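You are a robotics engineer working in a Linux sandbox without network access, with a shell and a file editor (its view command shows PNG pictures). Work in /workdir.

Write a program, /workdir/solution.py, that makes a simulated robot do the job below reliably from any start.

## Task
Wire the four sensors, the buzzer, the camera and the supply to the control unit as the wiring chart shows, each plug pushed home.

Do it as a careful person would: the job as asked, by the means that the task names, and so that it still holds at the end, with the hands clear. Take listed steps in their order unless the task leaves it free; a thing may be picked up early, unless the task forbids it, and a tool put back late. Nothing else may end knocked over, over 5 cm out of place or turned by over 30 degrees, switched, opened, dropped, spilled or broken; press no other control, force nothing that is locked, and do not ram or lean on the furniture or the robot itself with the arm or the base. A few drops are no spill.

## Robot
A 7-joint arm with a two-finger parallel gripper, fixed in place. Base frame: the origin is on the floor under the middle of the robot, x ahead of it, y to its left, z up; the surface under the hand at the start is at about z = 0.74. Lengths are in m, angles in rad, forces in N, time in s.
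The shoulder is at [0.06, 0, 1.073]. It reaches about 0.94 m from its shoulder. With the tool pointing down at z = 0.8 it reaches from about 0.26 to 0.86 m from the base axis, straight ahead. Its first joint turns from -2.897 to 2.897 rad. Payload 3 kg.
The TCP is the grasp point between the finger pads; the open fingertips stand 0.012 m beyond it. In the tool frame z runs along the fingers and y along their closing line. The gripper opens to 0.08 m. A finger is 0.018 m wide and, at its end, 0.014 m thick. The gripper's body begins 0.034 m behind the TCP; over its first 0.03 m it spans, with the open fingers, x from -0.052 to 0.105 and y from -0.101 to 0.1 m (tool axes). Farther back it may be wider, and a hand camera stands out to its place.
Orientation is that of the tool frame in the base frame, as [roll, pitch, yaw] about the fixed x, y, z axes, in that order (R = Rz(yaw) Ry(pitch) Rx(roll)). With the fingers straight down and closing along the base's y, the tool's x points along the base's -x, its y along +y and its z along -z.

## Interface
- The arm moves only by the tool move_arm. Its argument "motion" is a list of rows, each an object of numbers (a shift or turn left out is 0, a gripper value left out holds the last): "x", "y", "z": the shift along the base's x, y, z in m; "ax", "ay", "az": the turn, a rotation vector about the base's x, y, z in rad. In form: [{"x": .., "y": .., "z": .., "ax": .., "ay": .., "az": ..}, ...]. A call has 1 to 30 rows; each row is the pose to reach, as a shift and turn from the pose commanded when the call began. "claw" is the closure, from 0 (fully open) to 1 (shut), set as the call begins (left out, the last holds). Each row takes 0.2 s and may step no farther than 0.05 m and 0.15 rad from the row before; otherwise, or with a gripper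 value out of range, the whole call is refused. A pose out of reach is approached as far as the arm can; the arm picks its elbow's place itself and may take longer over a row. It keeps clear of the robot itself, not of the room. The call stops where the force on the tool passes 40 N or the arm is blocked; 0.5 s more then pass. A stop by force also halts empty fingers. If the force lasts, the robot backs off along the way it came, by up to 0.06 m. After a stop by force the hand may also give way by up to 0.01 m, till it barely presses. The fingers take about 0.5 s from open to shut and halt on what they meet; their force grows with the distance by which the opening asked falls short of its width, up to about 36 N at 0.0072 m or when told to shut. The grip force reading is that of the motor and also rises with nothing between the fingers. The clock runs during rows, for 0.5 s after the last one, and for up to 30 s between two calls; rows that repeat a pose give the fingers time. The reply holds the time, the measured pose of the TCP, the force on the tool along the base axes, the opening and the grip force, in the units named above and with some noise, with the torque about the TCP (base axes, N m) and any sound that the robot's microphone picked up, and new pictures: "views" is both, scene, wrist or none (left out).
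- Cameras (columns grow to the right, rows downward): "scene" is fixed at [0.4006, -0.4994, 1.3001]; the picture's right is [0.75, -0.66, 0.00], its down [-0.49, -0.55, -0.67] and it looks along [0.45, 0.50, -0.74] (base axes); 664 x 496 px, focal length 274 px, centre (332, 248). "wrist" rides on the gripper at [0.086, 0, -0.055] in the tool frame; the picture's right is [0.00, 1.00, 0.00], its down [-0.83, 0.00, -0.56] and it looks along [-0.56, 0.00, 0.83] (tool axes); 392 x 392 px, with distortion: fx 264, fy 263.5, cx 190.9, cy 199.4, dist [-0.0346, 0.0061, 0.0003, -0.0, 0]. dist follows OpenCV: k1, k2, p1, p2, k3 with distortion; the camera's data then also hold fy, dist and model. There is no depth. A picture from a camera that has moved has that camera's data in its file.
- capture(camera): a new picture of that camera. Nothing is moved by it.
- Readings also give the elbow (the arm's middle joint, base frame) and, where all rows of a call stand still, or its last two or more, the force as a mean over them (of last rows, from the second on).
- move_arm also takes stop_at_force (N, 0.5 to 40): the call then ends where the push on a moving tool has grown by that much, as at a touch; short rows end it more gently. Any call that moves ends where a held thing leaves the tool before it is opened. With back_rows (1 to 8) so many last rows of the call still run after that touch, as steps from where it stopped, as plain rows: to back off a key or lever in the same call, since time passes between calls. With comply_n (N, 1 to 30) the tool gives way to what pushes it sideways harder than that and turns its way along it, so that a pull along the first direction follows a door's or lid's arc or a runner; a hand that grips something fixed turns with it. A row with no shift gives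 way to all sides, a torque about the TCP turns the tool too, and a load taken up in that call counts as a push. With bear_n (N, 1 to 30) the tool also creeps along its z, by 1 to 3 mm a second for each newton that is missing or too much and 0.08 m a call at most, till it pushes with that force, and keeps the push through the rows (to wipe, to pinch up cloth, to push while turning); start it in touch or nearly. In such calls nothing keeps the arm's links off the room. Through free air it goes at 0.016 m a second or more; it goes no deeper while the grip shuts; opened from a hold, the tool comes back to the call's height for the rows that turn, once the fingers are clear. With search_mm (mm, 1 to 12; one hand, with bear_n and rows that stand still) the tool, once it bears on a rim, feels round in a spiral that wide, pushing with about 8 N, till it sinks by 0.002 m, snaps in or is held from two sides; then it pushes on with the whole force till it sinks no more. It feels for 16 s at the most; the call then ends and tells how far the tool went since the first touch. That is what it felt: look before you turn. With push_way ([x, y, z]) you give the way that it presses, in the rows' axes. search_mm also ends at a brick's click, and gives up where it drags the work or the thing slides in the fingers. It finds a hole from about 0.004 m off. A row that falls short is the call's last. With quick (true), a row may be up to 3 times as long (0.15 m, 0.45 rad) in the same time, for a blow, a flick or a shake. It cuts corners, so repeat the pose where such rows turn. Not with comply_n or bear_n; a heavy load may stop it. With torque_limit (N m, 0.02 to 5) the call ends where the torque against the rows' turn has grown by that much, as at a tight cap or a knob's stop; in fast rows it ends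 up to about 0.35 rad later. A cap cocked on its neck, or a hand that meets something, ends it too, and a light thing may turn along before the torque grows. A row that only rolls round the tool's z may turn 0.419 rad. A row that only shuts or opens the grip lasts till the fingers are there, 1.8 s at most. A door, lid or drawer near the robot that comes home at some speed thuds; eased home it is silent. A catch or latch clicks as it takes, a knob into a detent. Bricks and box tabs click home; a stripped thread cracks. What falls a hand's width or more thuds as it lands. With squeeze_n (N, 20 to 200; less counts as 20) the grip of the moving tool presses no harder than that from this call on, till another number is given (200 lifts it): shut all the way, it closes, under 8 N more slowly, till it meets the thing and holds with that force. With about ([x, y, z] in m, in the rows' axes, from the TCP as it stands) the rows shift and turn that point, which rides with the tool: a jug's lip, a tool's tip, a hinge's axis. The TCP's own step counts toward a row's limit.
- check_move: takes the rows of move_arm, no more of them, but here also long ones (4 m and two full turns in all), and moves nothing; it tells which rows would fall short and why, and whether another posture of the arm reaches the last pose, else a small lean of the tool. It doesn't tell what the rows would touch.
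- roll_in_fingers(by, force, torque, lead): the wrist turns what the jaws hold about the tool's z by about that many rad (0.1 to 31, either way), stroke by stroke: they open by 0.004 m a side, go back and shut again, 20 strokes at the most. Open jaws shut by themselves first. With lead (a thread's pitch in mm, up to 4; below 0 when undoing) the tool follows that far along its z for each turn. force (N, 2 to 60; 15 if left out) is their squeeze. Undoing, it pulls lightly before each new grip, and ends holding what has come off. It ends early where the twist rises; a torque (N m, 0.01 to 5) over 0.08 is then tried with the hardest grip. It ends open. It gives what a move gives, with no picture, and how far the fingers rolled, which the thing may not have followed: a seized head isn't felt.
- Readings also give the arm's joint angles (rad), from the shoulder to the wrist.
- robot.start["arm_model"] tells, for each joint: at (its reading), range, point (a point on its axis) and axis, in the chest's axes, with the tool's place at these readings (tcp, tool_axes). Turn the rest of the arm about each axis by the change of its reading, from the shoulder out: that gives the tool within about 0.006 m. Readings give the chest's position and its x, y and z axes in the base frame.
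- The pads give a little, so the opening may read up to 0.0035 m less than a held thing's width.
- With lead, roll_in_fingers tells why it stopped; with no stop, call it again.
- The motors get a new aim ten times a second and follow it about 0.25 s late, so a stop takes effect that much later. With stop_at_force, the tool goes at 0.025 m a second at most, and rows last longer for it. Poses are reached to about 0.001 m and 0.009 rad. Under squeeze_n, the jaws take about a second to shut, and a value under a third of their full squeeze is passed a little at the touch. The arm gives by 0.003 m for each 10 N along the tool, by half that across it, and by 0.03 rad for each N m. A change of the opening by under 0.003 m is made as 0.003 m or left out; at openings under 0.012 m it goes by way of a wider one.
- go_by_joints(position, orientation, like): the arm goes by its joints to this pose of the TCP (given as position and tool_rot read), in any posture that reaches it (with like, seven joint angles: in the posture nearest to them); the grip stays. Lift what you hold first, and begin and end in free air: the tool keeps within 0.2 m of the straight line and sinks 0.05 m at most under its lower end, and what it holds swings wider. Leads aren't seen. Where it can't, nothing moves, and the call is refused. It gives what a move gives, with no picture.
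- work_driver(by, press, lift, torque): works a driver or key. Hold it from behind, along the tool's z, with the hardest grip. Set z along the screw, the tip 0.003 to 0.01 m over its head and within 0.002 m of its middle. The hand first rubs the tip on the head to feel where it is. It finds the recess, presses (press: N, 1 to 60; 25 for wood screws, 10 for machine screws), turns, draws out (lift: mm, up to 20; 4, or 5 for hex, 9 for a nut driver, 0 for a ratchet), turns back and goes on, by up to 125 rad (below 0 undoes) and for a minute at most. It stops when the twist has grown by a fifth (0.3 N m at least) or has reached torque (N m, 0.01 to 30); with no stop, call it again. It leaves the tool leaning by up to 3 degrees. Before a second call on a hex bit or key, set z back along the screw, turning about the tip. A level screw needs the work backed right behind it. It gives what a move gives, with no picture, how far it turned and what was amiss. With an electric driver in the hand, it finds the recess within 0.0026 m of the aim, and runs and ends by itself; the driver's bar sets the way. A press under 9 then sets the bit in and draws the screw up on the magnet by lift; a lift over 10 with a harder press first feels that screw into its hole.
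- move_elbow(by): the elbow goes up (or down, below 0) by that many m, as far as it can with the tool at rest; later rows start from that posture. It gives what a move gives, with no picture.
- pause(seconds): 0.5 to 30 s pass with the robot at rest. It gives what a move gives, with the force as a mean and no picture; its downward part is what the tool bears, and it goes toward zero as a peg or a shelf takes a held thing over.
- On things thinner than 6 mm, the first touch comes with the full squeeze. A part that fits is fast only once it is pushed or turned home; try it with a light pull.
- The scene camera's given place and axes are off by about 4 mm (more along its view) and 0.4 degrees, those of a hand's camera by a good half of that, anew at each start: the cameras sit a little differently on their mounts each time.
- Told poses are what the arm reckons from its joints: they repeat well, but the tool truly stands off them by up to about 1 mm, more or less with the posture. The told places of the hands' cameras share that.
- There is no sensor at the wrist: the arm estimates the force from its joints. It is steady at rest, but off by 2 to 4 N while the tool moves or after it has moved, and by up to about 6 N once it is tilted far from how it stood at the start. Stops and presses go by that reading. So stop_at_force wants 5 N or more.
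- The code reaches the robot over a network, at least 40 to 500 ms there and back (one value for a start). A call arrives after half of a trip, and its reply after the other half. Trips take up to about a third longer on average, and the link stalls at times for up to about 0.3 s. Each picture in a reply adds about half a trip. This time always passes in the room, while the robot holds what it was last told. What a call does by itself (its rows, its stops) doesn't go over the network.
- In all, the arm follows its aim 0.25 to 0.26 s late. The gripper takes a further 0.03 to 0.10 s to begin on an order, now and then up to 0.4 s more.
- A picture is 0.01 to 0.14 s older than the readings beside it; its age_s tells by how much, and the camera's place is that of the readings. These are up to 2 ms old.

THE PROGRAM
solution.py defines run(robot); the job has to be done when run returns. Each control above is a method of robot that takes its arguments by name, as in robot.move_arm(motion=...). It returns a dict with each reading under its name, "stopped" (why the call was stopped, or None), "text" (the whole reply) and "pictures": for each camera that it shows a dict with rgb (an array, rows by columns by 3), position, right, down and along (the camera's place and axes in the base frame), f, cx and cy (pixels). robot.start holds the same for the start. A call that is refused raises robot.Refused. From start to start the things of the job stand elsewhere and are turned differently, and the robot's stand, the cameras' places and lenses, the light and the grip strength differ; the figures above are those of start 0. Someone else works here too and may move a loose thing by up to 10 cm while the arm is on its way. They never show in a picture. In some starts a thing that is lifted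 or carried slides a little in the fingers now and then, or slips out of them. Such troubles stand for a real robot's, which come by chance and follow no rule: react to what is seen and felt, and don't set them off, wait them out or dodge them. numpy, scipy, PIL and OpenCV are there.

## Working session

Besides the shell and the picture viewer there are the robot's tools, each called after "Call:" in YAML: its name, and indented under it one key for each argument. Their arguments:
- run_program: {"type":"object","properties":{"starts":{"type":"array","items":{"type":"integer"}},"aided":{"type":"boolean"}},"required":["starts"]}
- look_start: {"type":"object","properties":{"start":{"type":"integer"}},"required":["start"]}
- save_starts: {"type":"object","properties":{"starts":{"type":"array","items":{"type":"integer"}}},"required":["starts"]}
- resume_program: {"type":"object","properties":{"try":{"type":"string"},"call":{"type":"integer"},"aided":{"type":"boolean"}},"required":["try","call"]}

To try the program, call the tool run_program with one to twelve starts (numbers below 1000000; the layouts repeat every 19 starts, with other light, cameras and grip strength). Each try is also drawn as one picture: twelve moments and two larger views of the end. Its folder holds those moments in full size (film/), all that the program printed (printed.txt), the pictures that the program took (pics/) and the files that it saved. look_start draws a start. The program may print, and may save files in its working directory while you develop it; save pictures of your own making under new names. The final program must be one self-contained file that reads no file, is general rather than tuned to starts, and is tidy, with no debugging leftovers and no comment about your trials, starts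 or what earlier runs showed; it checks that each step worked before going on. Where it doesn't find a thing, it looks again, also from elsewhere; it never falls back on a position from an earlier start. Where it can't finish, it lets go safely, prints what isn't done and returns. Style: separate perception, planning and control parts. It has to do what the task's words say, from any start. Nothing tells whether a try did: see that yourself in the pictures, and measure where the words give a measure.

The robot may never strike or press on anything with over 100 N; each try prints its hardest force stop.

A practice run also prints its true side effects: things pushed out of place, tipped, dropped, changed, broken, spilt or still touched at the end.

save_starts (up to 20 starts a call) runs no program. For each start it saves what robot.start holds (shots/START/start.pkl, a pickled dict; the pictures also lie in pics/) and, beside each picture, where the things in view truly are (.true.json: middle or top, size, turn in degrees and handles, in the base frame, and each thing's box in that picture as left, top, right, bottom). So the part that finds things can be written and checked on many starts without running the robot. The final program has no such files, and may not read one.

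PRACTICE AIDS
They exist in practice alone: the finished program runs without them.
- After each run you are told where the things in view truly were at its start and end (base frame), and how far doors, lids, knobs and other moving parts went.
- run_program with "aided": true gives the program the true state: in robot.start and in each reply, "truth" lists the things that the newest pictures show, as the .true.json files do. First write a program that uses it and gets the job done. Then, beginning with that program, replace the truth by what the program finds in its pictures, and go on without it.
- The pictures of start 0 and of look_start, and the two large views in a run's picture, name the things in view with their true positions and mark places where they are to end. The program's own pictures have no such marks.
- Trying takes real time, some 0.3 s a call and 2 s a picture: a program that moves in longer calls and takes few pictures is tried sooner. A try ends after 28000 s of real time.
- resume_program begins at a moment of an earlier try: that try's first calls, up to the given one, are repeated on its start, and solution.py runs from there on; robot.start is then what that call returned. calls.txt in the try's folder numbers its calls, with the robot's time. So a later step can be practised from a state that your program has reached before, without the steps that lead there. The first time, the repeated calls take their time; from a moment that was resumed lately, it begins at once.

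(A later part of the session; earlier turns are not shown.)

```bash
cd /workdir && cat parts/60_arm.py parts/70_eyes.py parts/80_hands.py parts/90_job.py dev/trace.py
```

```text
# ---------------------------------------------------------------------------
# Control: the arm
# ---------------------------------------------------------------------------

def turn_between(first, second):
    return Rotation.from_matrix(second @ first.T).as_rotvec()


class Arm:
    """Moves the tool to poses of the base frame and keeps the last readings."""

    def __init__(self, robot):
        self.robot = robot
        self.reply = robot.start
        self.sounds = []

    def call(self, control, **arguments):
        self.reply = getattr(self.robot, control)(**arguments)
        self.sounds += re.findall(r'\w+', str(self.reply.get('heard') or ''))

    @property
    def position(self):
        return np.array(self.reply['position'], float)

    @property
    def axes(self):
        return Rotation.from_euler('xyz', self.reply['tool_rot']).as_matrix()

    @property
    def opening(self):
        return self.reply['gripper_width']

    def motion(self, poses):
        return [dict(zip(('x', 'y', 'z', 'ax', 'ay', 'az'),
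                         map(float, np.r_[position - self.position, turn_between(self.axes, axes)])))
                for position, axes in poses]

    def waypoints(self, poses, step):
        """Short steps through the poses. The hand turns by way of facing away from the robot."""
        def bearing(position, axes):
            return wrap(np.arctan2(-axes[0, 1], axes[1, 1]) - np.arctan2(position[1], position[0]))

        rows, last = [], (self.position, self.axes)
        for pose in poses:
            swing = wrap(np.arctan2(pose[0][1], pose[0][0]) - np.arctan2(last[0][1], last[0][0]))
            spin = (bearing(*pose) - bearing(*last) + swing) * UP
            tip = turn_between(last[1], Rotation.from_rotvec(-spin).as_matrix() @ pose[1])
            count = int(np.ceil(max(np.linalg.norm(pose[0] - last[0]) / step,
                                    np.hypot(np.linalg.norm(spin), np.linalg.norm(tip)) / 0.12, 1)))
            for share in np.arange(1, count + 1) / count:
                turn = Rotation.from_rotvec(share * spin) * Rotation.from_rotvec(share * tip)
                rows.append((last[0] + share * (pose[0] - last[0]), turn.as_matrix() @ last[1]))
            last = pose
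        return rows

    def move(self, *poses, step=0.04, look=False, opening=None, **options):
        """Go through the poses; tells whether the tool got to the last one without a stop."""
        if opening is not None:
            options['claw'] = 1 - opening / 0.08
        rows = self.waypoints(poses, step)
        rows.append(rows[-1])
        while rows:
            batch, rows = rows[:22], rows[22:]
            views = {'views': 'wrist'} if look and not rows else {}
            self.call('move_arm', motion=self.motion(batch), **views, **options)
            if self.reply['stopped'] or np.linalg.norm(self.position - batch[-1][0]) > 0.006:
                return False
            if rows and np.linalg.norm(turn_between(self.axes, batch[-1][1])) > 0.03:
                return False
        return True

    def creep(self, *poses, step=0.03):
        """Go through the poses slowly, ending where something holds the tool back twice at the same place."""
        for pose in poses:
            stops = []
            while not self.move(pose, step=step, stop_at_force=8):
                if len(stops) > 2 or any(np.linalg.norm(self.position - stop) < 0.02 for stop in stops):
                    return False
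                if 'force' not in (self.reply['stopped'] or ''):
                    return False
                stops.append(self.position)
        return True

    def above(self, height):
        """The present pose, raised to this height if it is lower."""
        return np.r_[self.position[:2], max(height, self.position[2])], self.axes

    def set_fingers(self, opening):
        self.call('move_arm', motion=[{}] * 3, claw=1 - opening / 0.08)

    def reaches(self, *poses):
        rows = self.waypoints(poses, 0.2)
        rows = rows[::-1][::4][::-1]
        return not self.robot.check_move(motion=self.motion(rows)).get('would fall short')

    def go_home(self):
        """Back to the first posture, by the joints."""
        start = self.robot.start
        try:
            self.call('go_by_joints', position=start['position'], orientation=start['tool_rot'],
                      like=start['joint angles'])
        except self.robot.Refused:
            self.move((np.array(start['position']), Rotation.from_euler('xyz', start['tool_rot']).as_matrix()))

    def picture(self):
        return self.reply['pictures'].get('wrist') or self.robot.capture(camera='wrist')['pictures']['wrist']

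# ---------------------------------------------------------------------------
# Control: looking
# ---------------------------------------------------------------------------

class Eyes:
    """Takes the hand camera to where it sees what is asked for."""

    def __init__(self, arm):
        self.arm = arm
        self.row, self.mount = None, np.zeros(6)

    def take_picture(self, poses):
        """A picture from the first of these poses that the arm reaches, with the fingers wide open."""
        for pose in poses:
            if self.arm.reaches(pose):
                self.arm.move(pose, look=True, opening=0.08)
                return self.arm.picture()
        return None

    def find_row(self):
        """Find the sockets roughly, then measure them and the camera's mount from six sides."""
        position, axes = self.arm.position, self.arm.axes
        picture = self.arm.picture()
        for turn in np.radians([25, -25, 50, -50, 75]):
            row, support = guess_row(*ring_candidates(View(picture)))
            if support > 1.2:
                self.row = row
                pictures = [self.take_picture([(row.point(out, side, 0.17), tool_axes(row.heading + np.radians(yaw)))
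                                               for out in (0.12, 0.16, 0.2)])
                            for side, yaw in ((0.27, -20), (0.2, 20), (0.03, -25), (0.03, 25), (-0.18, -20), (-0.26, 20))]
                for _ in range(2):
                    self.row, self.mount, seen = adjust_row([p for p in pictures if p], self.row, self.mount)
                if len(seen) >= len(SOCKETS) - 1:
                    return True
                self.row, self.mount = None, np.zeros(6)
            spin = Rotation.from_rotvec(turn * UP)
            picture = self.take_picture([(spin.apply(position), spin.as_matrix() @ axes)]) or picture
        return False

    def sights(self, choices, seated):
        """A view for each list of camera poses (place, heading, lean), from the first in reach."""
        pictures = [self.take_picture([(place - tool_axes(heading, lean) @ CAMERA_IN_TOOL, tool_axes(heading, lean))
                                       for place, heading, lean in poses]) for poses in choices]
        return [Sight(View(picture, self.mount), self.row, seated) for picture in pictures if picture]

    def overhead(self, sides, seated, out=0.245, height=0.36):
        """Views from above at these places along the row, beginning at the nearer end."""
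        sides = sorted(sides, reverse=self.row.side(self.arm.position) > np.mean(sides))
        choices = [[(self.row.point(out + back, side, height), self.row.heading, np.radians(lean))
                    for back, lean in ((0, -22), (0.02, -20), (0.05, -16), (0.09, -12))] for side in sides]
        sights = self.sights(choices, seated)
        if len(sights) < len(sides):
            self.arm.go_home()
            sights = self.sights(choices, seated)
        return sights

    def around(self, plug, seated, quarters):
        """Close views of a plug, each turned by so many quarter turns from looking along it."""
        outward = np.arctan2(plug.middle[1], plug.middle[0])
        lengthwise = wrap(plug.heading - outward + np.pi * (abs(wrap(plug.heading - outward)) > np.pi / 2))
        gazes = [lengthwise - np.copysign(np.pi / 2, lengthwise) * quarter for quarter in quarters]
        return self.sights([[(np.r_[plug.middle[:2], self.row.table + 0.2] - 0.085 * ahead(outward + gaze)
                              - back * ahead(outward), outward + np.clip(gaze, -1.6, 1.6), np.radians(-10))
                             for back in (0, 0.025, -0.03, 0.05, 0.08, 0.12)] for gaze in gazes], seated)


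# ---------------------------------------------------------------------------
# Control: picking, carrying and plugging
# ---------------------------------------------------------------------------

class Hands:
    CARRY_HEIGHT = 0.105
    CLEAR_HEIGHT = 0.13
    STAND_OFF = 0.019           # from the seat; the pin's tip is then 9 mm clear of the socket

    def __init__(self, arm, row):
        self.arm, self.row = arm, row

    def holding(self, grasp):
        low, high = (0.0012, 0.0065) if grasp.kind == 'cord' else (0.0135, 0.017)
        return low < self.arm.opening < high

    def let_go(self, opening=0.022):
        """Open the fingers and draw them up; if they are caught under a cord, step aside and try again."""
        arm, row = self.arm, self.row
        arm.set_fingers(opening)
        low = arm.position[2]
        for out, side in ((1, 0), (0, 1), (0, -2), (2, 1)):
            if arm.creep(arm.above(row.table + self.CLEAR_HEIGHT)):
                return
            down = np.r_[arm.position[:2], max(arm.position[2] - 0.03, low)]
            arm.creep((down, arm.axes), (down + 0.025 * (side * left_of(row.heading) - out * ahead(row.heading)), arm.axes))

    def pick(self, grasp):
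        """Grip the plug or its cord where it lies; tells whether that alone is between the fingers."""
        arm, axes = self.arm, grasp.axes
        over = np.r_[grasp.position[:2], self.row.table + self.CLEAR_HEIGHT]
        if arm.move((over, axes), (over - 0.05 * UP, axes), opening=grasp.opening):
            on_table = grasp.position[2] < self.row.table + FINGER_TIP + 0.001
            near = grasp.position + (0.003 if on_table else 0.0) * UP
            if arm.creep((near + 0.018 * UP, axes)):
                arm.move((near, axes), step=0.0025, stop_at_force=7)
            if arm.position[2] < near[2] + 0.002:
                if on_table:
                    arm.move((grasp.position - 0.003 * UP, axes), step=0.001, stop_at_force=5)
                    arm.move((arm.position + 0.0008 * UP, axes))
                arm.set_fingers(0.0)
                if self.holding(grasp):
                    return True
        self.let_go(grasp.opening)
        return False

    def laying_pose(self, grasp, place, heading):
        return grasp.hand_for(np.r_[place[:2], self.row.table + BODY_HALF_WIDTH + 0.001], heading)

    def lay_down(self, grasp, place, heading, lift=0.02):
        """Take the held plug to this place just above the table and leave it there; tells whether it got there."""
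        arm = self.arm
        position, axes = self.laying_pose(grasp, place, heading)
        level = max(position[2] + lift, arm.position[2])
        drawn_back = arm.position - 0.02 * (grasp.kind == 'cord') * ahead(grasp.plug.heading)
        arrived = arm.creep((np.r_[drawn_back[:2], level], arm.axes), (np.r_[position[:2], level], axes))
        arrived = arrived and self.holding(grasp)
        if self.holding(grasp) and self.row.out(arm.position) > 0.03:
            arm.move((np.r_[arm.position[:2], position[2]], arm.axes), step=0.004, stop_at_force=6)
        self.let_go(min(grasp.opening, 0.022))
        return arrived

    def carry(self, grasp, position, axes):
        """Lift the held plug over the others, first toward the devices, and lower it to this pose."""
        arm, row = self.arm, self.row
        out, side = row.out(arm.position), row.side(arm.position)
        inward = row.point(min(out, 0.09), side + 0.25 * (row.side(position) - side), self.CARRY_HEIGHT)
        return arm.creep((arm.position + 0.02 * UP, arm.axes), (inward, arm.axes),
                         (np.r_[position[:2], inward[2] - 0.02], axes), (position, axes)) and self.holding(grasp)

    def push_home(self, grasp, seat):
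        """Push the held plug in, rocking it if it sticks; tells whether it snapped into its seat."""
        arm, way = self.arm, ahead(self.row.heading)
        rocking = [dict(zip(('ax', 'ay', 'az'), map(float, 0.04 * sign * axis)))
                   for axis in (left_of(self.row.heading), UP) for sign in (1, 1, 1, -1, -1, -1, 0)]
        for options in (dict(motion=[{}] * 2, search_mm=5), dict(motion=rocking, about=(0.02 * way - 0.009 * UP).tolist())):
            heard = len(arm.sounds)
            arm.call('move_arm', bear_n=30, push_way=way.tolist(), **options)
            if not self.holding(grasp):
                return False
            if 'snap' in arm.sounds[heard:]:
                return np.linalg.norm(seat - arm.position) < 0.012
        return False

    def plug_in(self, grasp, name):
        """Take the held plug to the socket and push it home; else it is laid back where it was."""
        arm = self.arm
        seat, axes = grasp.hand_for(seated_plug(self.row, name, grasp.plug.colour).middle, self.row.heading)
        ready = seat - self.STAND_OFF * ahead(self.row.heading)
        if self.carry(grasp, ready, axes):
            arm.move((ready, axes))
            if self.push_home(grasp, seat):
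                self.let_go()
                return True
            arm.move((ready, axes), step=0.005)
        if self.holding(grasp):
            self.lay_down(grasp, grasp.plug.middle, grasp.plug.heading)
        else:
            self.let_go()
        return False

    def press_again(self, plug):
        """Grip a seated plug and push it to the end of its socket."""
        arm, axes = self.arm, tool_axes(plug.heading, np.radians(15))
        grasp = Grasp(plug, 'plug', plug.points([[-0.007, 0, 0.0095]])[0], axes, 0.022, 0.0, np.radians(15), 0.0)
        if not self.pick(grasp):
            return False
        arm.call('move_arm', motion=[{}] * 12, bear_n=30, push_way=ahead(plug.heading).tolist())
        self.let_go()
        return True


# ---------------------------------------------------------------------------
# The job
# ---------------------------------------------------------------------------

class Wiring:
    """Keeps what has been plugged in, and works through the chart: look, plan one step, do it."""
    MOST_STEPS = 48
    MOST_CLEARINGS = 7          # in a row, without a plug going in
    SURE = 0.3                  # the most doubt about a lead that is acted on

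    def __init__(self, arm, eyes):
        self.arm, self.eyes, self.row = arm, eyes, eyes.row
        self.hands = Hands(arm, self.row)
        self.seated = {}
        self.earlier = []       # the leads as they were last known
        self.failures = []      # grasps that came to nothing
        self.misses = []        # plugs that a step failed on, as they lay
        self.clearings = 0
        self.found_out = 0      # how many plugs were seen to have come out again

    def open_sockets(self):
        return [name for _, *names in CHART for name in names if name not in self.seated]

    def setbacks(self, plug):
        return sum(plug.distance(missed) < 0.015 for missed in self.misses)

    def leads_in(self, sights):
        """The unfinished leads in these views, and whether all of them show whole and unmistakably."""
        leads, wanted = [], 0
        for colour in COLOURS:
            wires = [names for shade, *names in CHART if shade == colour and not set(names) <= set(self.seated)]
            anchors = [self.seated[name] for names in wires for name in names if name in self.seated]
            earlier = [lead for lead in self.earlier if lead.colour == colour]
            leads += find_leads(sights, colour, len(wires), anchors, earlier) if wires else []
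            wanted += len(wires)
        return leads, len(leads) == wanted and all(lead.plugs[1].score and lead.doubt < self.SURE for lead in leads)

    def survey(self):
        """Check the seated plugs and find the loose ones, with a second look from elsewhere if need be."""
        sights = self.eyes.overhead([-0.27, -0.09, 0.09, 0.27], list(self.seated.values()))
        for name in [name for name in self.seated if seen_empty([sight.view for sight in sights], self.row, name)]:
            del self.seated[name]
            self.found_out += 1
        leads, clear = self.leads_in(sights)
        if not clear:
            sights += self.eyes.overhead([-0.34, -0.18, 0.0, 0.18, 0.34], list(self.seated.values()), 0.21, 0.31)
            leads, clear = self.leads_in(sights)
        self.earlier = [lead for lead in leads if lead.doubt < self.SURE] + ([] if clear else self.earlier[:7])
        stacked = {pair for pair in itertools.permutations(leads, 2) if lies_on(sights, *pair)}
        return Layout(self.row, leads, self.seated, stacked)

    def grasps_for(self, step, layout):
        """Look closely at the plug of this step; the ways to grip it, the best first."""
        plug, seated = step.plug, list(self.seated.values())
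        others = [other for other in layout.loose if other is not plug]
        sights, grasps = [], []
        for quarters in ([1, 0], [-1]):
            sights += self.eyes.around(plug, seated, quarters)
            if not sights:
                continue
            close = fit_plug(sights, plug)
            found = plug.score > 0 and close.score > 0.47 and close.distance(plug) < 0.012
            grasps = ranked(body_grasps(sights, close, others, seated), self.failures) if found else []
            if len(sights) > 1 and grasps and grasps[0].cost < 1:
                return grasps
        if len(sights) > 1 and (grasps or plug.score == 0 or self.setbacks(plug)):
            grasps += ranked(cord_grasps(sights, plug, step.lead.cord_of(plug), seated), self.failures)
        return sorted(grasps, key=lambda grasp: grasp.cost)

    def remember(self, step, plug):
        """Note where the plug of this step is now."""
        plugs = tuple(plug if old is step.plug else old for old in step.lead.plugs)
        self.earlier = [replace(lead, plugs=plugs) if lead is step.lead else lead for lead in self.earlier]

    def plug_in(self, step, grasp):
        if not (self.hands.pick(grasp) and self.hands.plug_in(grasp, step.socket)):
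            return False
        self.seated[step.socket] = seated_plug(self.row, step.socket, step.plug.colour)
        self.remember(step, self.seated[step.socket])
        self.clearings = 0
        return True

    def lay_aside(self, step, grasp, layout):
        heading = grasp.plug.heading
        if grasp.kind != 'cord':
            heading = self.row.heading + np.clip(wrap(heading - self.row.heading), -1.3, 1.3)
        self.clearings += 1
        for place in layout.free_places(step, heading)[:40:2]:
            if self.arm.reaches((grasp.position, grasp.axes), self.hands.laying_pose(grasp, place, heading)):
                if not (self.hands.pick(grasp) and self.hands.lay_down(grasp, place, heading)):
                    return False
                self.remember(step, Plug(step.plug.colour, place, heading))
                return True
        return False

    def carry_out(self, step, layout):
        """Plug the step's plug in if it can be gripped for that, else lay it aside; tells whether that worked."""
        arm = self.arm
        plugging = step.socket and (step.lead.doubt < self.SURE or self.clearings > 1)

        @functools.lru_cache(None)
        def socket_in_reach(lean):
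            return arm.reaches((self.row.point(0.018, self.row.sides[step.socket], SOCKET_HEIGHT + 0.01),
                                tool_axes(self.row.heading, lean)))

        tested = []
        for grasp in self.grasps_for(step, layout):
            inserting = plugging and grasp.kind == 'plug'
            if grasp.cost > 25 or len(tested) > 30:
                break
            if inserting and not socket_in_reach(grasp.lean):
                continue
            if any(np.allclose(grasp.axes, other.axes) and grasp.kind != 'cord' for other in tested):
                continue
            tested.append(grasp)
            if arm.reaches((grasp.position, grasp.axes)):
                if self.plug_in(step, grasp) if inserting else self.lay_aside(step, grasp, layout):
                    return True
                self.failures.append(grasp)
                break
        return False

    def work(self):
        """Returns what is not done."""
        idle = 0
        for _ in range(self.MOST_STEPS):
            layout = self.survey()
            step = layout.next_step(self.setbacks, self.clearings < self.MOST_CLEARINGS)
            idle = 0 if step else idle + 1
            if not self.open_sockets() or idle > 2:
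                break
            if step and not self.carry_out(step, layout):
                self.misses.append(step.plug)
        unsure = []
        if self.arm.sounds.count('pop') > self.found_out:
            unsure = [name for name, plug in self.seated.items() if not self.hands.press_again(plug)]
        return [f'no plug in {name}' for name in self.open_sockets()] + [f'{name} may be loose' for name in unsure]


def run(robot):
    arm = Arm(robot)
    eyes = Eyes(arm)
    undone = Wiring(arm, eyes).work() if eyes.find_row() else ['the sockets were not found']
    print('Not done: ' + ', '.join(undone) + '.' if undone else 'All fourteen plugs are home.')

# ---- development only: logging ----
import pickle as _pk, time as _tm
_LOG=open('log.txt','w'); _EV=[]; _ST={'call':0,'truth':None,'row':None,'pic':0}
np.set_printoptions(precision=1,suppress=True,linewidth=200)
def _log(*a): print(*a,file=_LOG,flush=True)
def _rs(p):
    r=_ST['row']; return '(%.0f,%.0f,%.1f)'%(1000*r.out(p),1000*r.side(p),1000*(p[2]-r.table)) if r else str(p)
def _tp():
    return [Plug(t['name'].split()[0],np.array(t['centre']),np.radians(t['yaw']+90),np.radians(90-t['tilt'])) for t in (_ST['truth'] or []) if 'plug' in t['name']]
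def _ps(p):
    s='%s%s h%.0f p%.0f s%.2f'%(p.colour,_rs(p.middle),np.degrees(wrap(p.heading-_ST['row'].heading)),np.degrees(p.pitch),p.score)
    T=[(np.linalg.norm(t.middle-p.middle),k,t) for k,t in enumerate(_tp()) if t.colour==p.colour]
    if T:
        d,k,t=min(T,key=lambda x:x[0]); e=(p.middle-t.middle)*1000
        s+=' [T%d e%.1f,%.1f,%.1f dh%.0f tp%.0f]'%(k,e@ahead(t.heading),e@left_of(t.heading),e[2],np.degrees(wrap(p.heading-t.heading)),np.degrees(t.pitch)) if d<0.015 else ' [T?]'
    return s
class _Robot:
    def __init__(s,r): s.r=r; s.start=r.start; s.Refused=r.Refused; _ST['truth']=r.start.get('truth')
    def __getattr__(s,n):
        f=getattr(s.r,n)
        def g(**k):
            r=f(**k); _ST['call']+=1
            if n=='check_move':
                if r.get('would fall short'): _log('   unreachable')
                return r
            if r.get('pictures') and r.get('truth'): _ST['truth']=r['truth']
            if n=='move_arm':
                _ST['t']=r['t']
                quiet='views' in k and not r.get('stopped') and not r.get('heard')
                if not quiet: _log('  #%d t%.0f'%(_ST['call'],r['t']),len(k['motion']),{a:(round(b,2) if isinstance(b,float) else b) for a,b in k.items() if a not in('motion','push_way','views','about')},_rs(np.array(r['position'])),'w%.1f'%(1000*r['gripper_width']),'F',r['wrist_force'],r.get('heard') or '',r.get('the tool went since the first touch') or '',(r.get('stopped') or '')[:70])
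            return r
        return g
def _dump(x):
    if isinstance(x,Plug): return dict(plug=(x.colour,x.middle,x.heading,x.pitch,x.score))
    return x
_sights=Eyes.sights
def _sights2(s,choices,seated):
    _ST['row']=s.row
    S=_sights(s,choices,seated)
    _EV.append(dict(call=_ST['call'],kind=_sys._getframe(1).f_code.co_name,pics=[x.view.picture for x in S],seated=[_dump(p) for p in seated],truth=_ST['truth'],row=(s.row.middle,s.row.heading,s.row.sides,s.mount),notes=[]))
    _log(' ev',len(_EV)-1,_EV[-1]['kind'],'#%d'%_ST['call'],len(S))
    return S
import sys as _sys
Eyes.sights=_sights2
def _after(cls,name,f):
    old=getattr(cls,name)
    def g(s,*a,**k):
        r=old(s,*a,**k); f(s,r,*a,**k); return r
    setattr(cls,name,g)
def _before(cls,name,f):
    old=getattr(cls,name)
    def g(s,*a,**k):
        f(s,*a,**k); return old(s,*a,**k)
    setattr(cls,name,g)
def _short(p): return '%s(%.0f,%.0f h%.0f s%.2f)'%(p.colour[:3],1000*_ST['row'].out(p.middle),1000*_ST['row'].side(p.middle),np.degrees(wrap(p.heading-_ST['row'].heading)),p.score)
def _survey(s,r):
    _log('    leads:',' | '.join('%s %s d%.2f'%(_short(l.plugs[0]),_short(l.plugs[1])[3:],l.doubt) for l in r.leads),'stacked',[(r.leads.index(a),r.leads.index(b)) for a,b in r.stacked],'out',s.found_out)
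    _EV[-1]['leads']=[([_dump(p) for p in l.plugs],l.cords,l.doubt) for l in r.leads]; _EV[-1]['names']=list(s.seated)
    _pk.dump(_EV[_ST.get('saved',0):],open('ev%03d.pkl'%len(_EV),'wb')) if False else None
_after(Wiring,'survey',_survey)
def _step(s,step,layout):
    _ST['n']=_ST.get('n',0)+1
    _log('STEP',_ST['n'],'ev',len(_EV)-1,'#%d'%_ST['call'],step.socket or 'aside',_ps(step.plug),'doubt %.2f'%step.lead.doubt)
_before(Wiring,'carry_out',_step)
_after(Wiring,'carry_out',lambda s,r,*a:_log('RESULT',_ST['n'],'ok' if r else 'FAIL',len(s.seated)))
def _grasp(s,g):
    _log(' grasp',g.kind,'cost %.2f off %.1f rise %.1f open %.0f lean %.0f roll %.0f'%(g.cost,1000*(g.position-g.plug.middle)@g.plug.axis,1000*(g.position-g.plug.middle)[2],1000*g.opening,np.degrees(g.lean),np.degrees(np.arcsin(g.axes[2,1]))),_ps(g.plug))
    _EV[-1]['notes'].append(('close',dict(plug=_dump(g.plug),position=g.position,axes=g.axes,kind=g.kind)))
_before(Hands,'pick',_grasp)
_before(Hands,'lay_down',lambda s,g,place,h,**k:_log(' lay',_rs(place),'h%.0f'%np.degrees(wrap(h-s.row.heading))))
_before(Arm,'go_home',lambda s:_log('HOME'))
_run=run
def run(robot):
    t0=_tm.time()
    try: _run(_Robot(robot))
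    except Exception:
        import traceback; _log(traceback.format_exc()); print('CRASH',traceback.format_exc()[-300:])
    finally:
        _pk.dump(_EV,open('events.pkl','wb')); _log('sim',_ST.get('t'),'real time',round(_tm.time()-t0),'cpu',round(_tm.process_time()))
```

```bash
cd /workdir && cat dev/steps.sh dev/st.sh dev/ev.py dev/sv.py dev/t4.py dev/t8.py dev/mkclose.py; cat dev/x5.py; sh dev/steps.sh 011_start5
```

```text
# one line per step
awk '/^STEP/{s=$0; sub(/ \[T.*\]/,"",s); g=""; x=""} /^ grasp/{g=g" <"$2" "$4">"} /^ lay/{g=g" lay"$2} /stopped in row|pop|thud/{ if($0 !~ /snap/) x=x"!"} /pop/{x=x"POP"} /thud/{x=x"THUD"} /^HOME/{x=x"HOME"} /^RESULT/{print s,g,x,$3}' runs/$1/log.txt | sed 's/STEP //; s/ p-\?[0-9]* s/ s/; s/doubt 0.0[0-9]//' ; tail -n1 runs/$1/log.txt
awk "/^STEP $2 /,/^RESULT $2 /" runs/$1/log.txt | grep -v "^ ev" | uniq -c | sed 's/^ *[0-9]* //; s/stop_at_force/F/; s/the force on the tool changed by as much as was/force/' | cut -c1-${3:-150}
import sys; sys.path.insert(0,'/workdir/dev')
from util import *; from draw import draw
S=lib()
def events(run): return pickle.load(open(f'/workdir/runs/{run}/events.pkl','rb'))
def plug(d): return S.Plug(*d['plug'])
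def rowof(e): return S.Row(*e['row'][:3])
def sights(e,seated=True):
    row=rowof(e); return [S.Sight(S.View(p,e['row'][3]),row,[plug(d) for d in e['seated']] if seated else []) for p in e['pics']]
def truth(e): return [S.Plug(t['name'].split()[0],np.array(t['centre']),np.radians(t['yaw']+90),np.radians(90-t['tilt'])) for t in (e['truth'] or []) if 'plug' in t['name']]
if __name__=='__main__':
    # usage: ev.py scale cols run:ev[,ev] ...
    sc,cols=float(sys.argv[1]),int(sys.argv[2]); ims=[]
    for a in sys.argv[3:]:
        run,ks=a.split(':'); E=events(run)
        for k in ks.split(','):
            k,_,sub=k.partition('.'); e=E[int(k)]; row=rowof(e)
            V=[S.View(p,e['row'][3]) for p in e['pics']]
            if e['kind']=='overhead': V.sort(key=lambda v:-row.side(v.place))
            P=[plug(v['plug']) for t,v in e['notes'] if t=='close']
            ims+=[draw(S,v,P,sc,label=f'{run[-7:]} {k}.{i}') for i,v in enumerate(V) if not sub or str(i) in sub]
    sheet(ims,cols)
"""sv.py scale cols run:ev,ev..  -> one stitched top view per scan (or the close views)"""
import sys; sys.path.insert(0,'/workdir/dev')
from ev import *
def top(e,pitch=0.0011,z=0.006):
    row=rowof(e); V=[S.View(p,e['row'][3]) for p in e['pics']]
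    outs=np.arange(-0.03,0.42,pitch); sides=np.arange(0.42,-0.42,-pitch)
    g=row.point(outs[:,None,None],sides[None,:,None],z)
    near=np.argmin([abs(sides-row.side(v.place)) for v in V],0)
    im=np.zeros(g.shape,np.uint8)
    for k,v in enumerate(V): im[:,near==k]=v.sample(v.rgb,g)[:,near==k][...,::-1]
    im=cv2.convertScaleAbs(im,alpha=1.25)
    px=lambda P:np.round(np.stack([(0.42-row.side(P))/pitch,(row.out(P)+0.03)/pitch],-1)).astype(np.int32)
    return im,px
if __name__=='__main__':
    sc,cols=float(sys.argv[1]),int(sys.argv[2]); ims=[]; over=os.environ.get('O')
    for a in sys.argv[3:]:
        run,ks=a.split(':'); E=events(run)
        for k in ks.split(','):
            e=E[int(k)]; im,px=top(e,0.0011/sc)
            if over:
                for P,C,d in e.get('leads',[]):
                    cv2.polylines(im,[px(C[1])],False,(0,255,0),1)
                    for p in P: p=plug(p); cv2.polylines(im,[px(p.points([[.015,.008,0],[.025,0,0],[.015,-.008,0],[-.015,-.008,0],[-.015,.008,0]]))],True,(255,255,255),1)
            cv2.putText(im,f'{run[4:]} ev{k}',(5,im.shape[0]-8),0,0.55,(0,255,0),2); ims.append(im)
    sheet(ims,cols)
import sys,time; sys.path.insert(0,'/workdir/dev')
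from ev import *
for a in sys.argv[1:]:
    run,k=a.split(':'); e=events(run)[int(k)]; ss=sights(e); row=rowof(e)
    L=[l for c in S.COLOURS for l in S.find_leads(ss,c,4 if c=='black' else 1,[],[])]
    st={(a,b) for a in L for b in L if a is not b and S.lies_on(ss,a,b)}
    nm={id(l):'%s(%.0f,%.0f)'%(l.colour[:3],1000*row.out(l.plugs[0].middle/2+l.plugs[1].middle/2),1000*row.side(l.plugs[0].middle/2+l.plugs[1].middle/2)) for l in L}
    seated={}; out=[]; t0=time.process_time()
    while L:
        lay=S.Layout(row,L,seated,st); s=lay.next_step(lambda p:0,True)
        if s.socket:
            names=[w[1:] for w in S.CHART if s.socket in w[1:]][0]
            for n in names: seated[n]=S.seated_plug(row,n,s.plug.colour)
            L.remove(s.lead); out.append(nm[id(s.lead)]+'>'+s.socket)
        else:
            p=lay.free_places(s,s.plug.heading)[0]; d=p-s.plug.middle
            out.append('park '+nm[id(s.lead)]+'(%.0f,%+.0f)'%(1000*row.out(p),1000*d@S.left_of(row.heading)))
            s.plug.middle=p; s.lead.cords=tuple(c+d/2 for c in s.lead.cords)
    print(a,'cpu %.1f'%(time.process_time()-t0),' | '.join(out))
import sys; sys.path.insert(0,'/workdir/dev')
from ev import *
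D=pickle.load(open('/workdir/tmp/close.pkl','rb'))
def climb2(sights,plug,kc,kp):
    pose=np.r_[plug.middle,plug.heading,plug.pitch]; flat_z=sights[0].row.table+0.008
    moves=S.lattice(*[[-1,0,1]]*5)*[1,1,1,35,70]
    for step in (0.002,0.001,0.0005):
        for _ in range(6):
            poses=pose+step*moves
            sc=np.mean([S.plug_score(s,plug.colour,poses) for s in sights],0)
            clear=poses[:,2]-flat_z-0.015*np.abs(np.sin(poses[:,4]))
            m=sc-20*np.maximum(-clear,0)-kc*np.clip(clear,0,0.004)-kp*np.abs(poses[:,4])
            b=int(np.argmax(m-1e-6*np.abs(moves).sum(1))); pose,score=poses[b],sc[b]
            if not moves[b].any(): break
    return pose,score
R=[]
for e in D:
    ss=sights(e); row=rowof(e); t=S.Plug(*e['t']); p=S.Plug(e['p'][0],np.r_[e['p'][1][:2],row.table+0.008],e['p'][2])
    flat=S.climb(ss,p,(0.002,0.001,0.0005),False); old=S.fit_plug(ss,p)
    r=[-np.degrees(t.pitch),1000*(t.middle[2]-0.74),np.degrees(old.pitch)]
    for kc,kp in((8,0.03),(15,0.0)):
        q,s=climb2(ss,flat,kc,kp); r+=[np.degrees(q[4]),1000*(q[2]-row.table),100*(s-flat.score)]
    R.append(r)
    if abs(r[0])>=3 or abs(r[3])>3.5: print(e['name'],len(ss),np.round(r,1).tolist())
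R=np.array(R); f=np.abs(R[:,0])<3; print(f.sum(),np.round(R[f].mean(0),1),np.round(R[f].std(0),1))
import sys; sys.path.insert(0,'/workdir/dev')
from ev import *
out=[]
for run in sys.argv[1:]:
    E=events(run)
    for k,e in enumerate(E):
        P=[plug(v['plug']) for t,v in e['notes'] if t=='close']
        if e['kind']!='around' or not P: continue
        pics=e['pics']+(E[k-1]['pics'] if E[k-1]['kind']=='around' else [])
        T=[t for t in truth(e) if t.colour==P[0].colour and np.linalg.norm(t.middle-P[0].middle)<0.01]
        if T: out.append(dict(e,pics=pics,name=f'{run}:{k}',t=(T[0].colour,T[0].middle,T[0].heading,T[0].pitch),p=(P[0].colour,P[0].middle,P[0].heading)))
pickle.dump(out,open('/workdir/tmp/close.pkl','wb')); print(len(out))

def run(robot):
    arm=Arm(robot)
    for name,p in (('near',[0.45,0.0,0.76]),('mid',[0.58,0,0.76]),('far',[0.72,0,0.76])):
        p=np.array(p)
        arm.move((p+0.15*UP,tool_axes(0)))
        print(name,arm.reply['joint angles'])
        for lean in (12,0):
            out=[]
            for h in range(-180,181,15):
                rows=arm.waypoints([(p,tool_axes(np.radians(h*0.995),np.radians(lean)))],0.2)[::-1][::4][::-1]
                r=robot.check_move(motion=arm.motion(rows))
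                out.append('%d%s'%(h,'x' if r.get('would fall short') else ''))
                if name=='mid' and lean==12 and h in(-165,105,120,180): print('   ',h,r['text'][:420])
            print(' lean',lean,' '.join(out))
1 ev 0 #20 aside blue(108,-344,8.0) h26 s0.83   <plug 0.07> lay(225,-384,8.0)  ok
2 ev 2 #43 aside black(107,-184,8.0) h38 s0.79   <plug 0.00> lay(225,-274,8.0)  ok
3 ev 4 #66 aside black(152,-259,8.0) h40 s0.77   <plug 0.00> lay(235,-329,8.0)  ok
4 ev 6 #89 supply red(46,-130,8.0) h4 s0.79   <plug 0.27>  ok
5 ev 8 #115 unit 12V red(46,-86,8.0) h53 s0.85   <plug 0.71>  ok
6 ev 11 #143 aside black(102,-32,9.0) h-1 s0.76   <plug 0.00> lay(225,-32,8.0)  ok
7 ev 13 #166 aside black(190,-61,8.0) h-26 s0.72   <plug 0.00> lay(225,-41,8.0)  ok
8 ev 15 #189 aside black(198,-68,8.0) h-29 s0.73   <plug 0.00> lay(235,-48,8.0)  ok
9 ev 17 #212 unit BUZZ blue(190,-349,8.0) h34 s0.84   <plug 0.10>  ok
10 ev 20 #240 aside black(172,-267,8.0) h28 s0.57   <plug 2.56> lay(255,-317,8.0)  ok
11 ev 23 #265 buzzer blue(257,-328,8.0) h-100 s0.61   <plug 2.33> lay(256,-327,12.0) ! FAIL
12 ev 26 #298 buzzer blue(264,-329,8.0) h-109 s0.65   <plug 4.11> lay(263,-329,10.0) ! FAIL
13 ev 29 #332 buzzer blue(262,-328,8.0) h-109 s0.66   <plug 6.50> lay(262,-328,10.5) ! FAIL
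14 ev 32 #374 buzzer blue(261,-327,8.0) h-106 s0.66   <cord 6.50> lay(220,-197,8.0) ! ok
15 ev 35 #410 buzzer blue(213,-198,8.0) h-114 s0.78   <plug 0.00>  ok
16 ev 37 #437 aside black(111,19,8.0) h-9 s0.73   <plug 0.00> lay(225,39,8.0)  ok
17 ev 39 #460 camera yellow(105,95,8.0) h-5 s0.74   <plug 0.01>  ok
18 ev 41 #486 aside black(204,-59,8.0) h-25 s0.73   <plug 0.23> lay(235,-49,8.0)  ok
19 ev 44 #520 aside black(151,32,8.0) h-16 s0.53   <plug 0.95> lay(225,92,8.0)  ok
20 ev 47 #545 unit CAM yellow(242,37,14.0) h103 s0.71   <reversed 2.90> lay(160,-3,8.0) ! ok
21 ev 50 #586 unit CAM yellow(160,-1,12.0) h74 s0.84   <plug 0.13>  ok
22 ev 53 #614 sensor A black(95,314,9.5) h-4 s0.74   <plug 0.00>  ok
23 ev 55 #640 unit A black(97,265,9.0) h-19 s0.74   <plug 0.00>  ok
24 ev 57 #666 unit B black(225,92,8.0) h-14 s0.75   <plug 0.00>  ok
25 ev 59 #692 sensor B black(168,165,8.0) h22 s0.73   <plug 5.14>  ok
26 ev 62 #720 sensor C black(219,11,8.0) h-13 s0.78   <plug 0.00>  ok
27 ev 64 #746 unit C black(215,-38,8.0) h-99 s0.75   <plug 0.00>  ok
28 ev 66 #773 sensor D black(224,-258,8.0) h3 s0.83   <plug 0.53>  ok
29 ev 68 #799 unit D black(199,-68,8.0) h-89 s0.72   <plug 2.04>  ok
sim 1623.2 real time 2605 cpu 118
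```

View /workdir/start0/pics/000_scene.png

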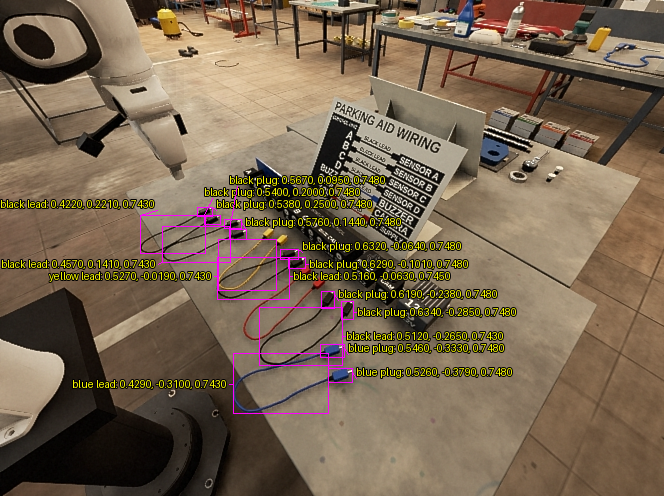

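```bash
cd /workdir && ls runs/003_start0 runs/003_start0/pics | head -40; cat runs/012_start0/printed.txt | cut -c1-260; sh dev/st.sh 011_start5 11 170; cat dev/util.py dev/draw.py
```

```text
runs/003_start0:
a0.pkl
a1.pkl
a10.pkl
a2.pkl
a3.pkl
a4.pkl
a5.pkl
a6.pkl
a7.pkl
a8.pkl
a9.pkl
calls.txt
film
film.png
pics
printed.txt
s7.pkl
solution.py

runs/003_start0/pics:
000_scene.json
000_scene.png
000_wrist.json
000_wrist.png
002_wrist.json
002_wrist.png
004_wrist.json
004_wrist.png
006_wrist.json
006_wrist.png
009_wrist.json
009_wrist.png
011_wrist.json
011_wrist.png
013_wrist.json
013_wrist.png
015_wrist.json
015_wrist.png
033_wrist.json
near [0.087, -0.171, -0.093, 2.751, -0.03, 0.562, 0.019]
 lean 12 -180x -165 -150 -135 -120 -105 -90 -75 -60 -45 -30 -15 0 15 30 45 60 75 90 105 120 135 150 165 180
 lean 0 -180x -165 -150 -135 -120 -105 -90 -75 -60 -45 -30 -15 0 15 30 45 60 75 90 105 120 135 150 165 180
mid [0.089, 0.166, -0.087, 2.323, 0.024, 0.654, -0.016]
    -165 every row is in reach
    105 every row is in reach
    120 every row is in reach
    180 every row is in reach
 lean 12 -180x -165 -150 -135 -120 -105 -90 -75 -60 -45 -30 -15 0 15 30 45 60 75 90 105 120 135 150 165 180
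 lean 0 -180x -165 -150 -135 -120 -105 -90 -75 -60 -45 -30 -15 0 15 30 45 60 75 90 105 120 135 150 165 180
far [0.066, 0.518, -0.075, 1.77, 0.049, 0.857, -0.03]
 lean 12 -180x -165x -150 -135 -120 -105 -90 -75 -60 -45 -30 -15 0 15 30 45 60 75 90 105 120 135 150 165 180
 lean 0 -180x -165x -150 -135 -120 -105 -90 -75 -60 -45 -30 -15 0 15 30 45 60 75 90 105 120 135 150 165 180
STEP 11 ev 23 #265 buzzer blue(257,-328,8.0) h-100 p0 s0.61 [T9 e2.0,0.2,-3.6 dh6 tp12] doubt 0.00
 grasp plug cost 2.33 off -1.0 rise 9.5 open 26 lean 18 roll 0 blue(256,-327,12.0) h-106 p-6 s0.77 [T9 e1.1,0.7,0.4 dh-0 tp12]
  #274 t518 8 {'claw': 0.68} (256,-327,79.8) w25.7 F [-0.3, -1.2, -0.4]   
  #275 t521 3 {'F': 8} (257,-328,39.8) w25.7 F [-0.3, -1.0, -0.7]   
  #276 t523 9 {'F': 7} (257,-327,21.6) w25.7 F [-1.1, 0.2, 0.4]   
  #277 t524 3 {'claw': 1.0} (257,-327,21.5) w15.2 F [-1.1, 0.3, 0.3]   
  #278 t526 2 {'F': 8} (256,-327,41.5) w15.2 F [-1.4, -0.3, -1.0]   
  #279 t534 8 {'F': 8} (90,-292,104.8) w15.2 F [-0.5, 0.0, -0.3]   
  #280 t540 17 {'F': 8} (35,-187,85.1) w15.2 F [0.2, -0.7, -0.5]   
  #281 t542 3 {'F': 8} (35,-187,43.4) w15.2 F [-1.0, 0.2, 0.0]   
  #282 t543 2 {} (35,-188,43.4) w15.2 F [-1.1, 0.2, -0.2]   
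  #283 t551 2 {'bear_n': 30, 'search_mm': 5} (18,-186,47.1) w15.2 F [-2.5, -1.9, 0.0]  [0.0033, 0.0051, 0.0035] stopped in row 2: it sank and bears again, or is held from
  #284 t555 14 {'bear_n': 30} (18,-186,46.0) w15.2 F [-21.4, -17.6, 3.7]   
  #285 t556 5 {} (19,-187,44.4) w15.2 F [16.1, 14.4, -6.3]   
 lay (256,-327,12.0) h-106
  #286 t557 2 {'F': 8} (19,-187,44.4) w15.2 F [16.1, 14.3, -6.2]   
  #287 t569 17 {'F': 8} (264,-326,44.0) w15.2 F [-1.1, -1.8, 1.4]   
  #288 t571 8 {'F': 6} (264,-327,19.0) w15.2 F [-2.6, -2.4, 1.4]   
  #289 t573 3 {'claw': 0.73} (264,-327,19.0) w22.0 F [-2.2, -2.2, 0.9]   
  #290 t578 5 {'F': 8} (264,-327,129.8) w22.0 F [-2.0, -2.2, -1.4]   
RESULT 11 FAIL 3
import json,glob,os,cv2,numpy as np,pickle,sys,types
def load(png):
    d=json.load(open(png[:-4]+'.json')); d['rgb']=cv2.imread(png)[...,::-1].copy(); return d
def pics(run): return sorted(glob.glob(f'/workdir/runs/{run}/pics/*_wrist.png'))
def lib():
    src=''.join(open(p).read() for p in sorted(glob.glob('/workdir/parts/*.py')))
    open('/workdir/tmp/sol_lib.py','w').write(src)
    sys.path.insert(0,'/workdir/tmp'); import sol_lib; return sol_lib
def sheet(ims,cols,out='/workdir/tmp/a.png'):
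    h=max(i.shape[0] for i in ims); w=max(i.shape[1] for i in ims)
    ims=[cv2.copyMakeBorder(i,0,h-i.shape[0],0,w-i.shape[1],cv2.BORDER_CONSTANT) for i in ims]
    while len(ims)%cols: ims.append(ims[0]*0)
    cv2.imwrite(out,np.vstack([np.hstack(ims[k:k+cols]) for k in range(0,len(ims),cols)]))
def up(png,sc=1.0,label=True):
    im=cv2.imread(png)
    if im.shape[1]==392: im=im[::-1,::-1]
    im=cv2.resize(im,None,fx=sc,fy=sc,interpolation=cv2.INTER_CUBIC)
    if label: cv2.putText(im,os.path.basename(png)[:-10],(5,18),0,0.6,(0,255,0),2)
    return im
if __name__=='__main__':
    run,cols,sc=sys.argv[1],int(sys.argv[2]),float(sys.argv[3])
    P=sorted(glob.glob(f'/workdir/runs/{run}/pics/*.png'))
    num=lambda p:int(os.path.basename(p).split('_')[0])
    sel=[]
    for a in sys.argv[4:]:
        lo,hi=(a.split('-')+[a])[:2]; sel+=[p for p in P if int(lo)<=num(p)<=int(hi)]
    sheet([up(p,sc) for p in sel],cols)
import cv2,numpy as np
COL={'black':(255,255,255),'red':(255,0,255),'yellow':(0,140,255),'blue':(255,255,0)}
def draw(S,view,plugs,sc=1.5,paths=(),label=''):
    im=cv2.resize(view.rgb[...,::-1],None,fx=sc,fy=sc,interpolation=cv2.INTER_CUBIC)[::-1,::-1].copy()
    H,W=im.shape[:2]
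    def px(P): 
        q=(view.project(P)+0.5)*sc-0.5
        return np.round(np.stack([W-1-q[...,0],H-1-q[...,1]],-1)).astype(np.int32)
    for k,p in enumerate(paths):
        cv2.polylines(im,[px(p)],False,[(0,255,0),(0,0,255),(255,128,0),(255,0,255)][k%4],1)
    for k,p in enumerate(plugs):
        c=px(p.points([[.015,.008,.008],[.025,0,0],[.015,-.008,.008],[-.015,-.008,.008],[-.015,.008,.008]]))
        cv2.polylines(im,[c],True,COL[p.colour],1); cv2.putText(im,f'{k}:{p.score:.2f}',tuple(map(int,c[1]+[-15,-4])),0,0.38,(0,255,0),1)
    cv2.putText(im,label,(5,18),0,0.6,(0,255,0),2)
    return im
```

```bash
cd /workdir && ls runs/003_start0/pics/*wrist.png | tail -n +9 | xargs -n1 basename | tr '\n' ' '; echo; grep -c . runs/003_start0/calls.txt; ls runs/005_start7/pics runs/006_start0/pics | grep wrist.png | tr '\n' ' ' | cut -c1-1500; cat dev/x2.py | head -70
```

```text
033_wrist.png 036_wrist.png 038_wrist.png 041_wrist.png 
36
000_wrist.png 001_wrist.png 002_wrist.png 004_wrist.png 005_wrist.png 006_wrist.png 008_wrist.png 010_wrist.png 013_wrist.png 015_wrist.png 018_wrist.png 000_wrist.png 001_wrist.png 002_wrist.png 003_wrist.png 005_wrist.png 006_wrist.png 007_wrist.png 009_wrist.png 010_wrist.png 013_wrist.png 014_wrist.png 016_wrist.png 018_wrist.png 020_wrist.png 022_wrist.png 030_wrist.png 031_wrist.png 035_wrist.png 036_wrist.png 038_wrist.png 040_wrist.png 043_wrist.png 044_wrist.png 048_wrist.png 049_wrist.png 
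def run(robot):
    arm=Arm(robot); row=survey(robot,arm)
    over(arm,row,-0.15)
    R0=tool_axes(row.heading,np.radians(12))
    dz,g,R=tpick(arm,row,6)
    for hgt in (0.1,0.2,0.3,0.42):
        arm.follow([(np.r_[g[:2],row.table+hgt],R)],rest=3,look=True); robot.capture(camera='scene'); log(hgt,plugs(arm)[6:8])
    arm.follow([(row.point(0.10,0.18,0.42),R0)],rest=3,look=True); robot.capture(camera='scene')
    for hgt in (0.3,0.2,0.1):
        arm.follow([(row.point(0.10,0.18,hgt),R0)],rest=1,step=0.02); robot.capture(camera='scene'); log(hgt,plugs(arm)[6:8])
    tinsert(arm,row,'sensor D',dz)
    over(arm,row,0.1); log(plugs(arm))
    dz,g,R=tpick(arm,row,5)
    arm.follow([(g+0.07*UP,R),(row.point(0.08,0.038,0.08),R0)],step=0.03)
    tinsert(arm,row,'unit C',dz,off=(0.003,-0.002))
    over(arm,row,0.0); log(plugs(arm))
```

```bash
cd /workdir && python3 dev/util.py 003_start0 4 1.0 33-41 && cp tmp/a.png tmp/b.png && python3 dev/util.py 006_start0 4 1.0 30-31 35-36 43-44 48-49
```

```text
(no output)
```

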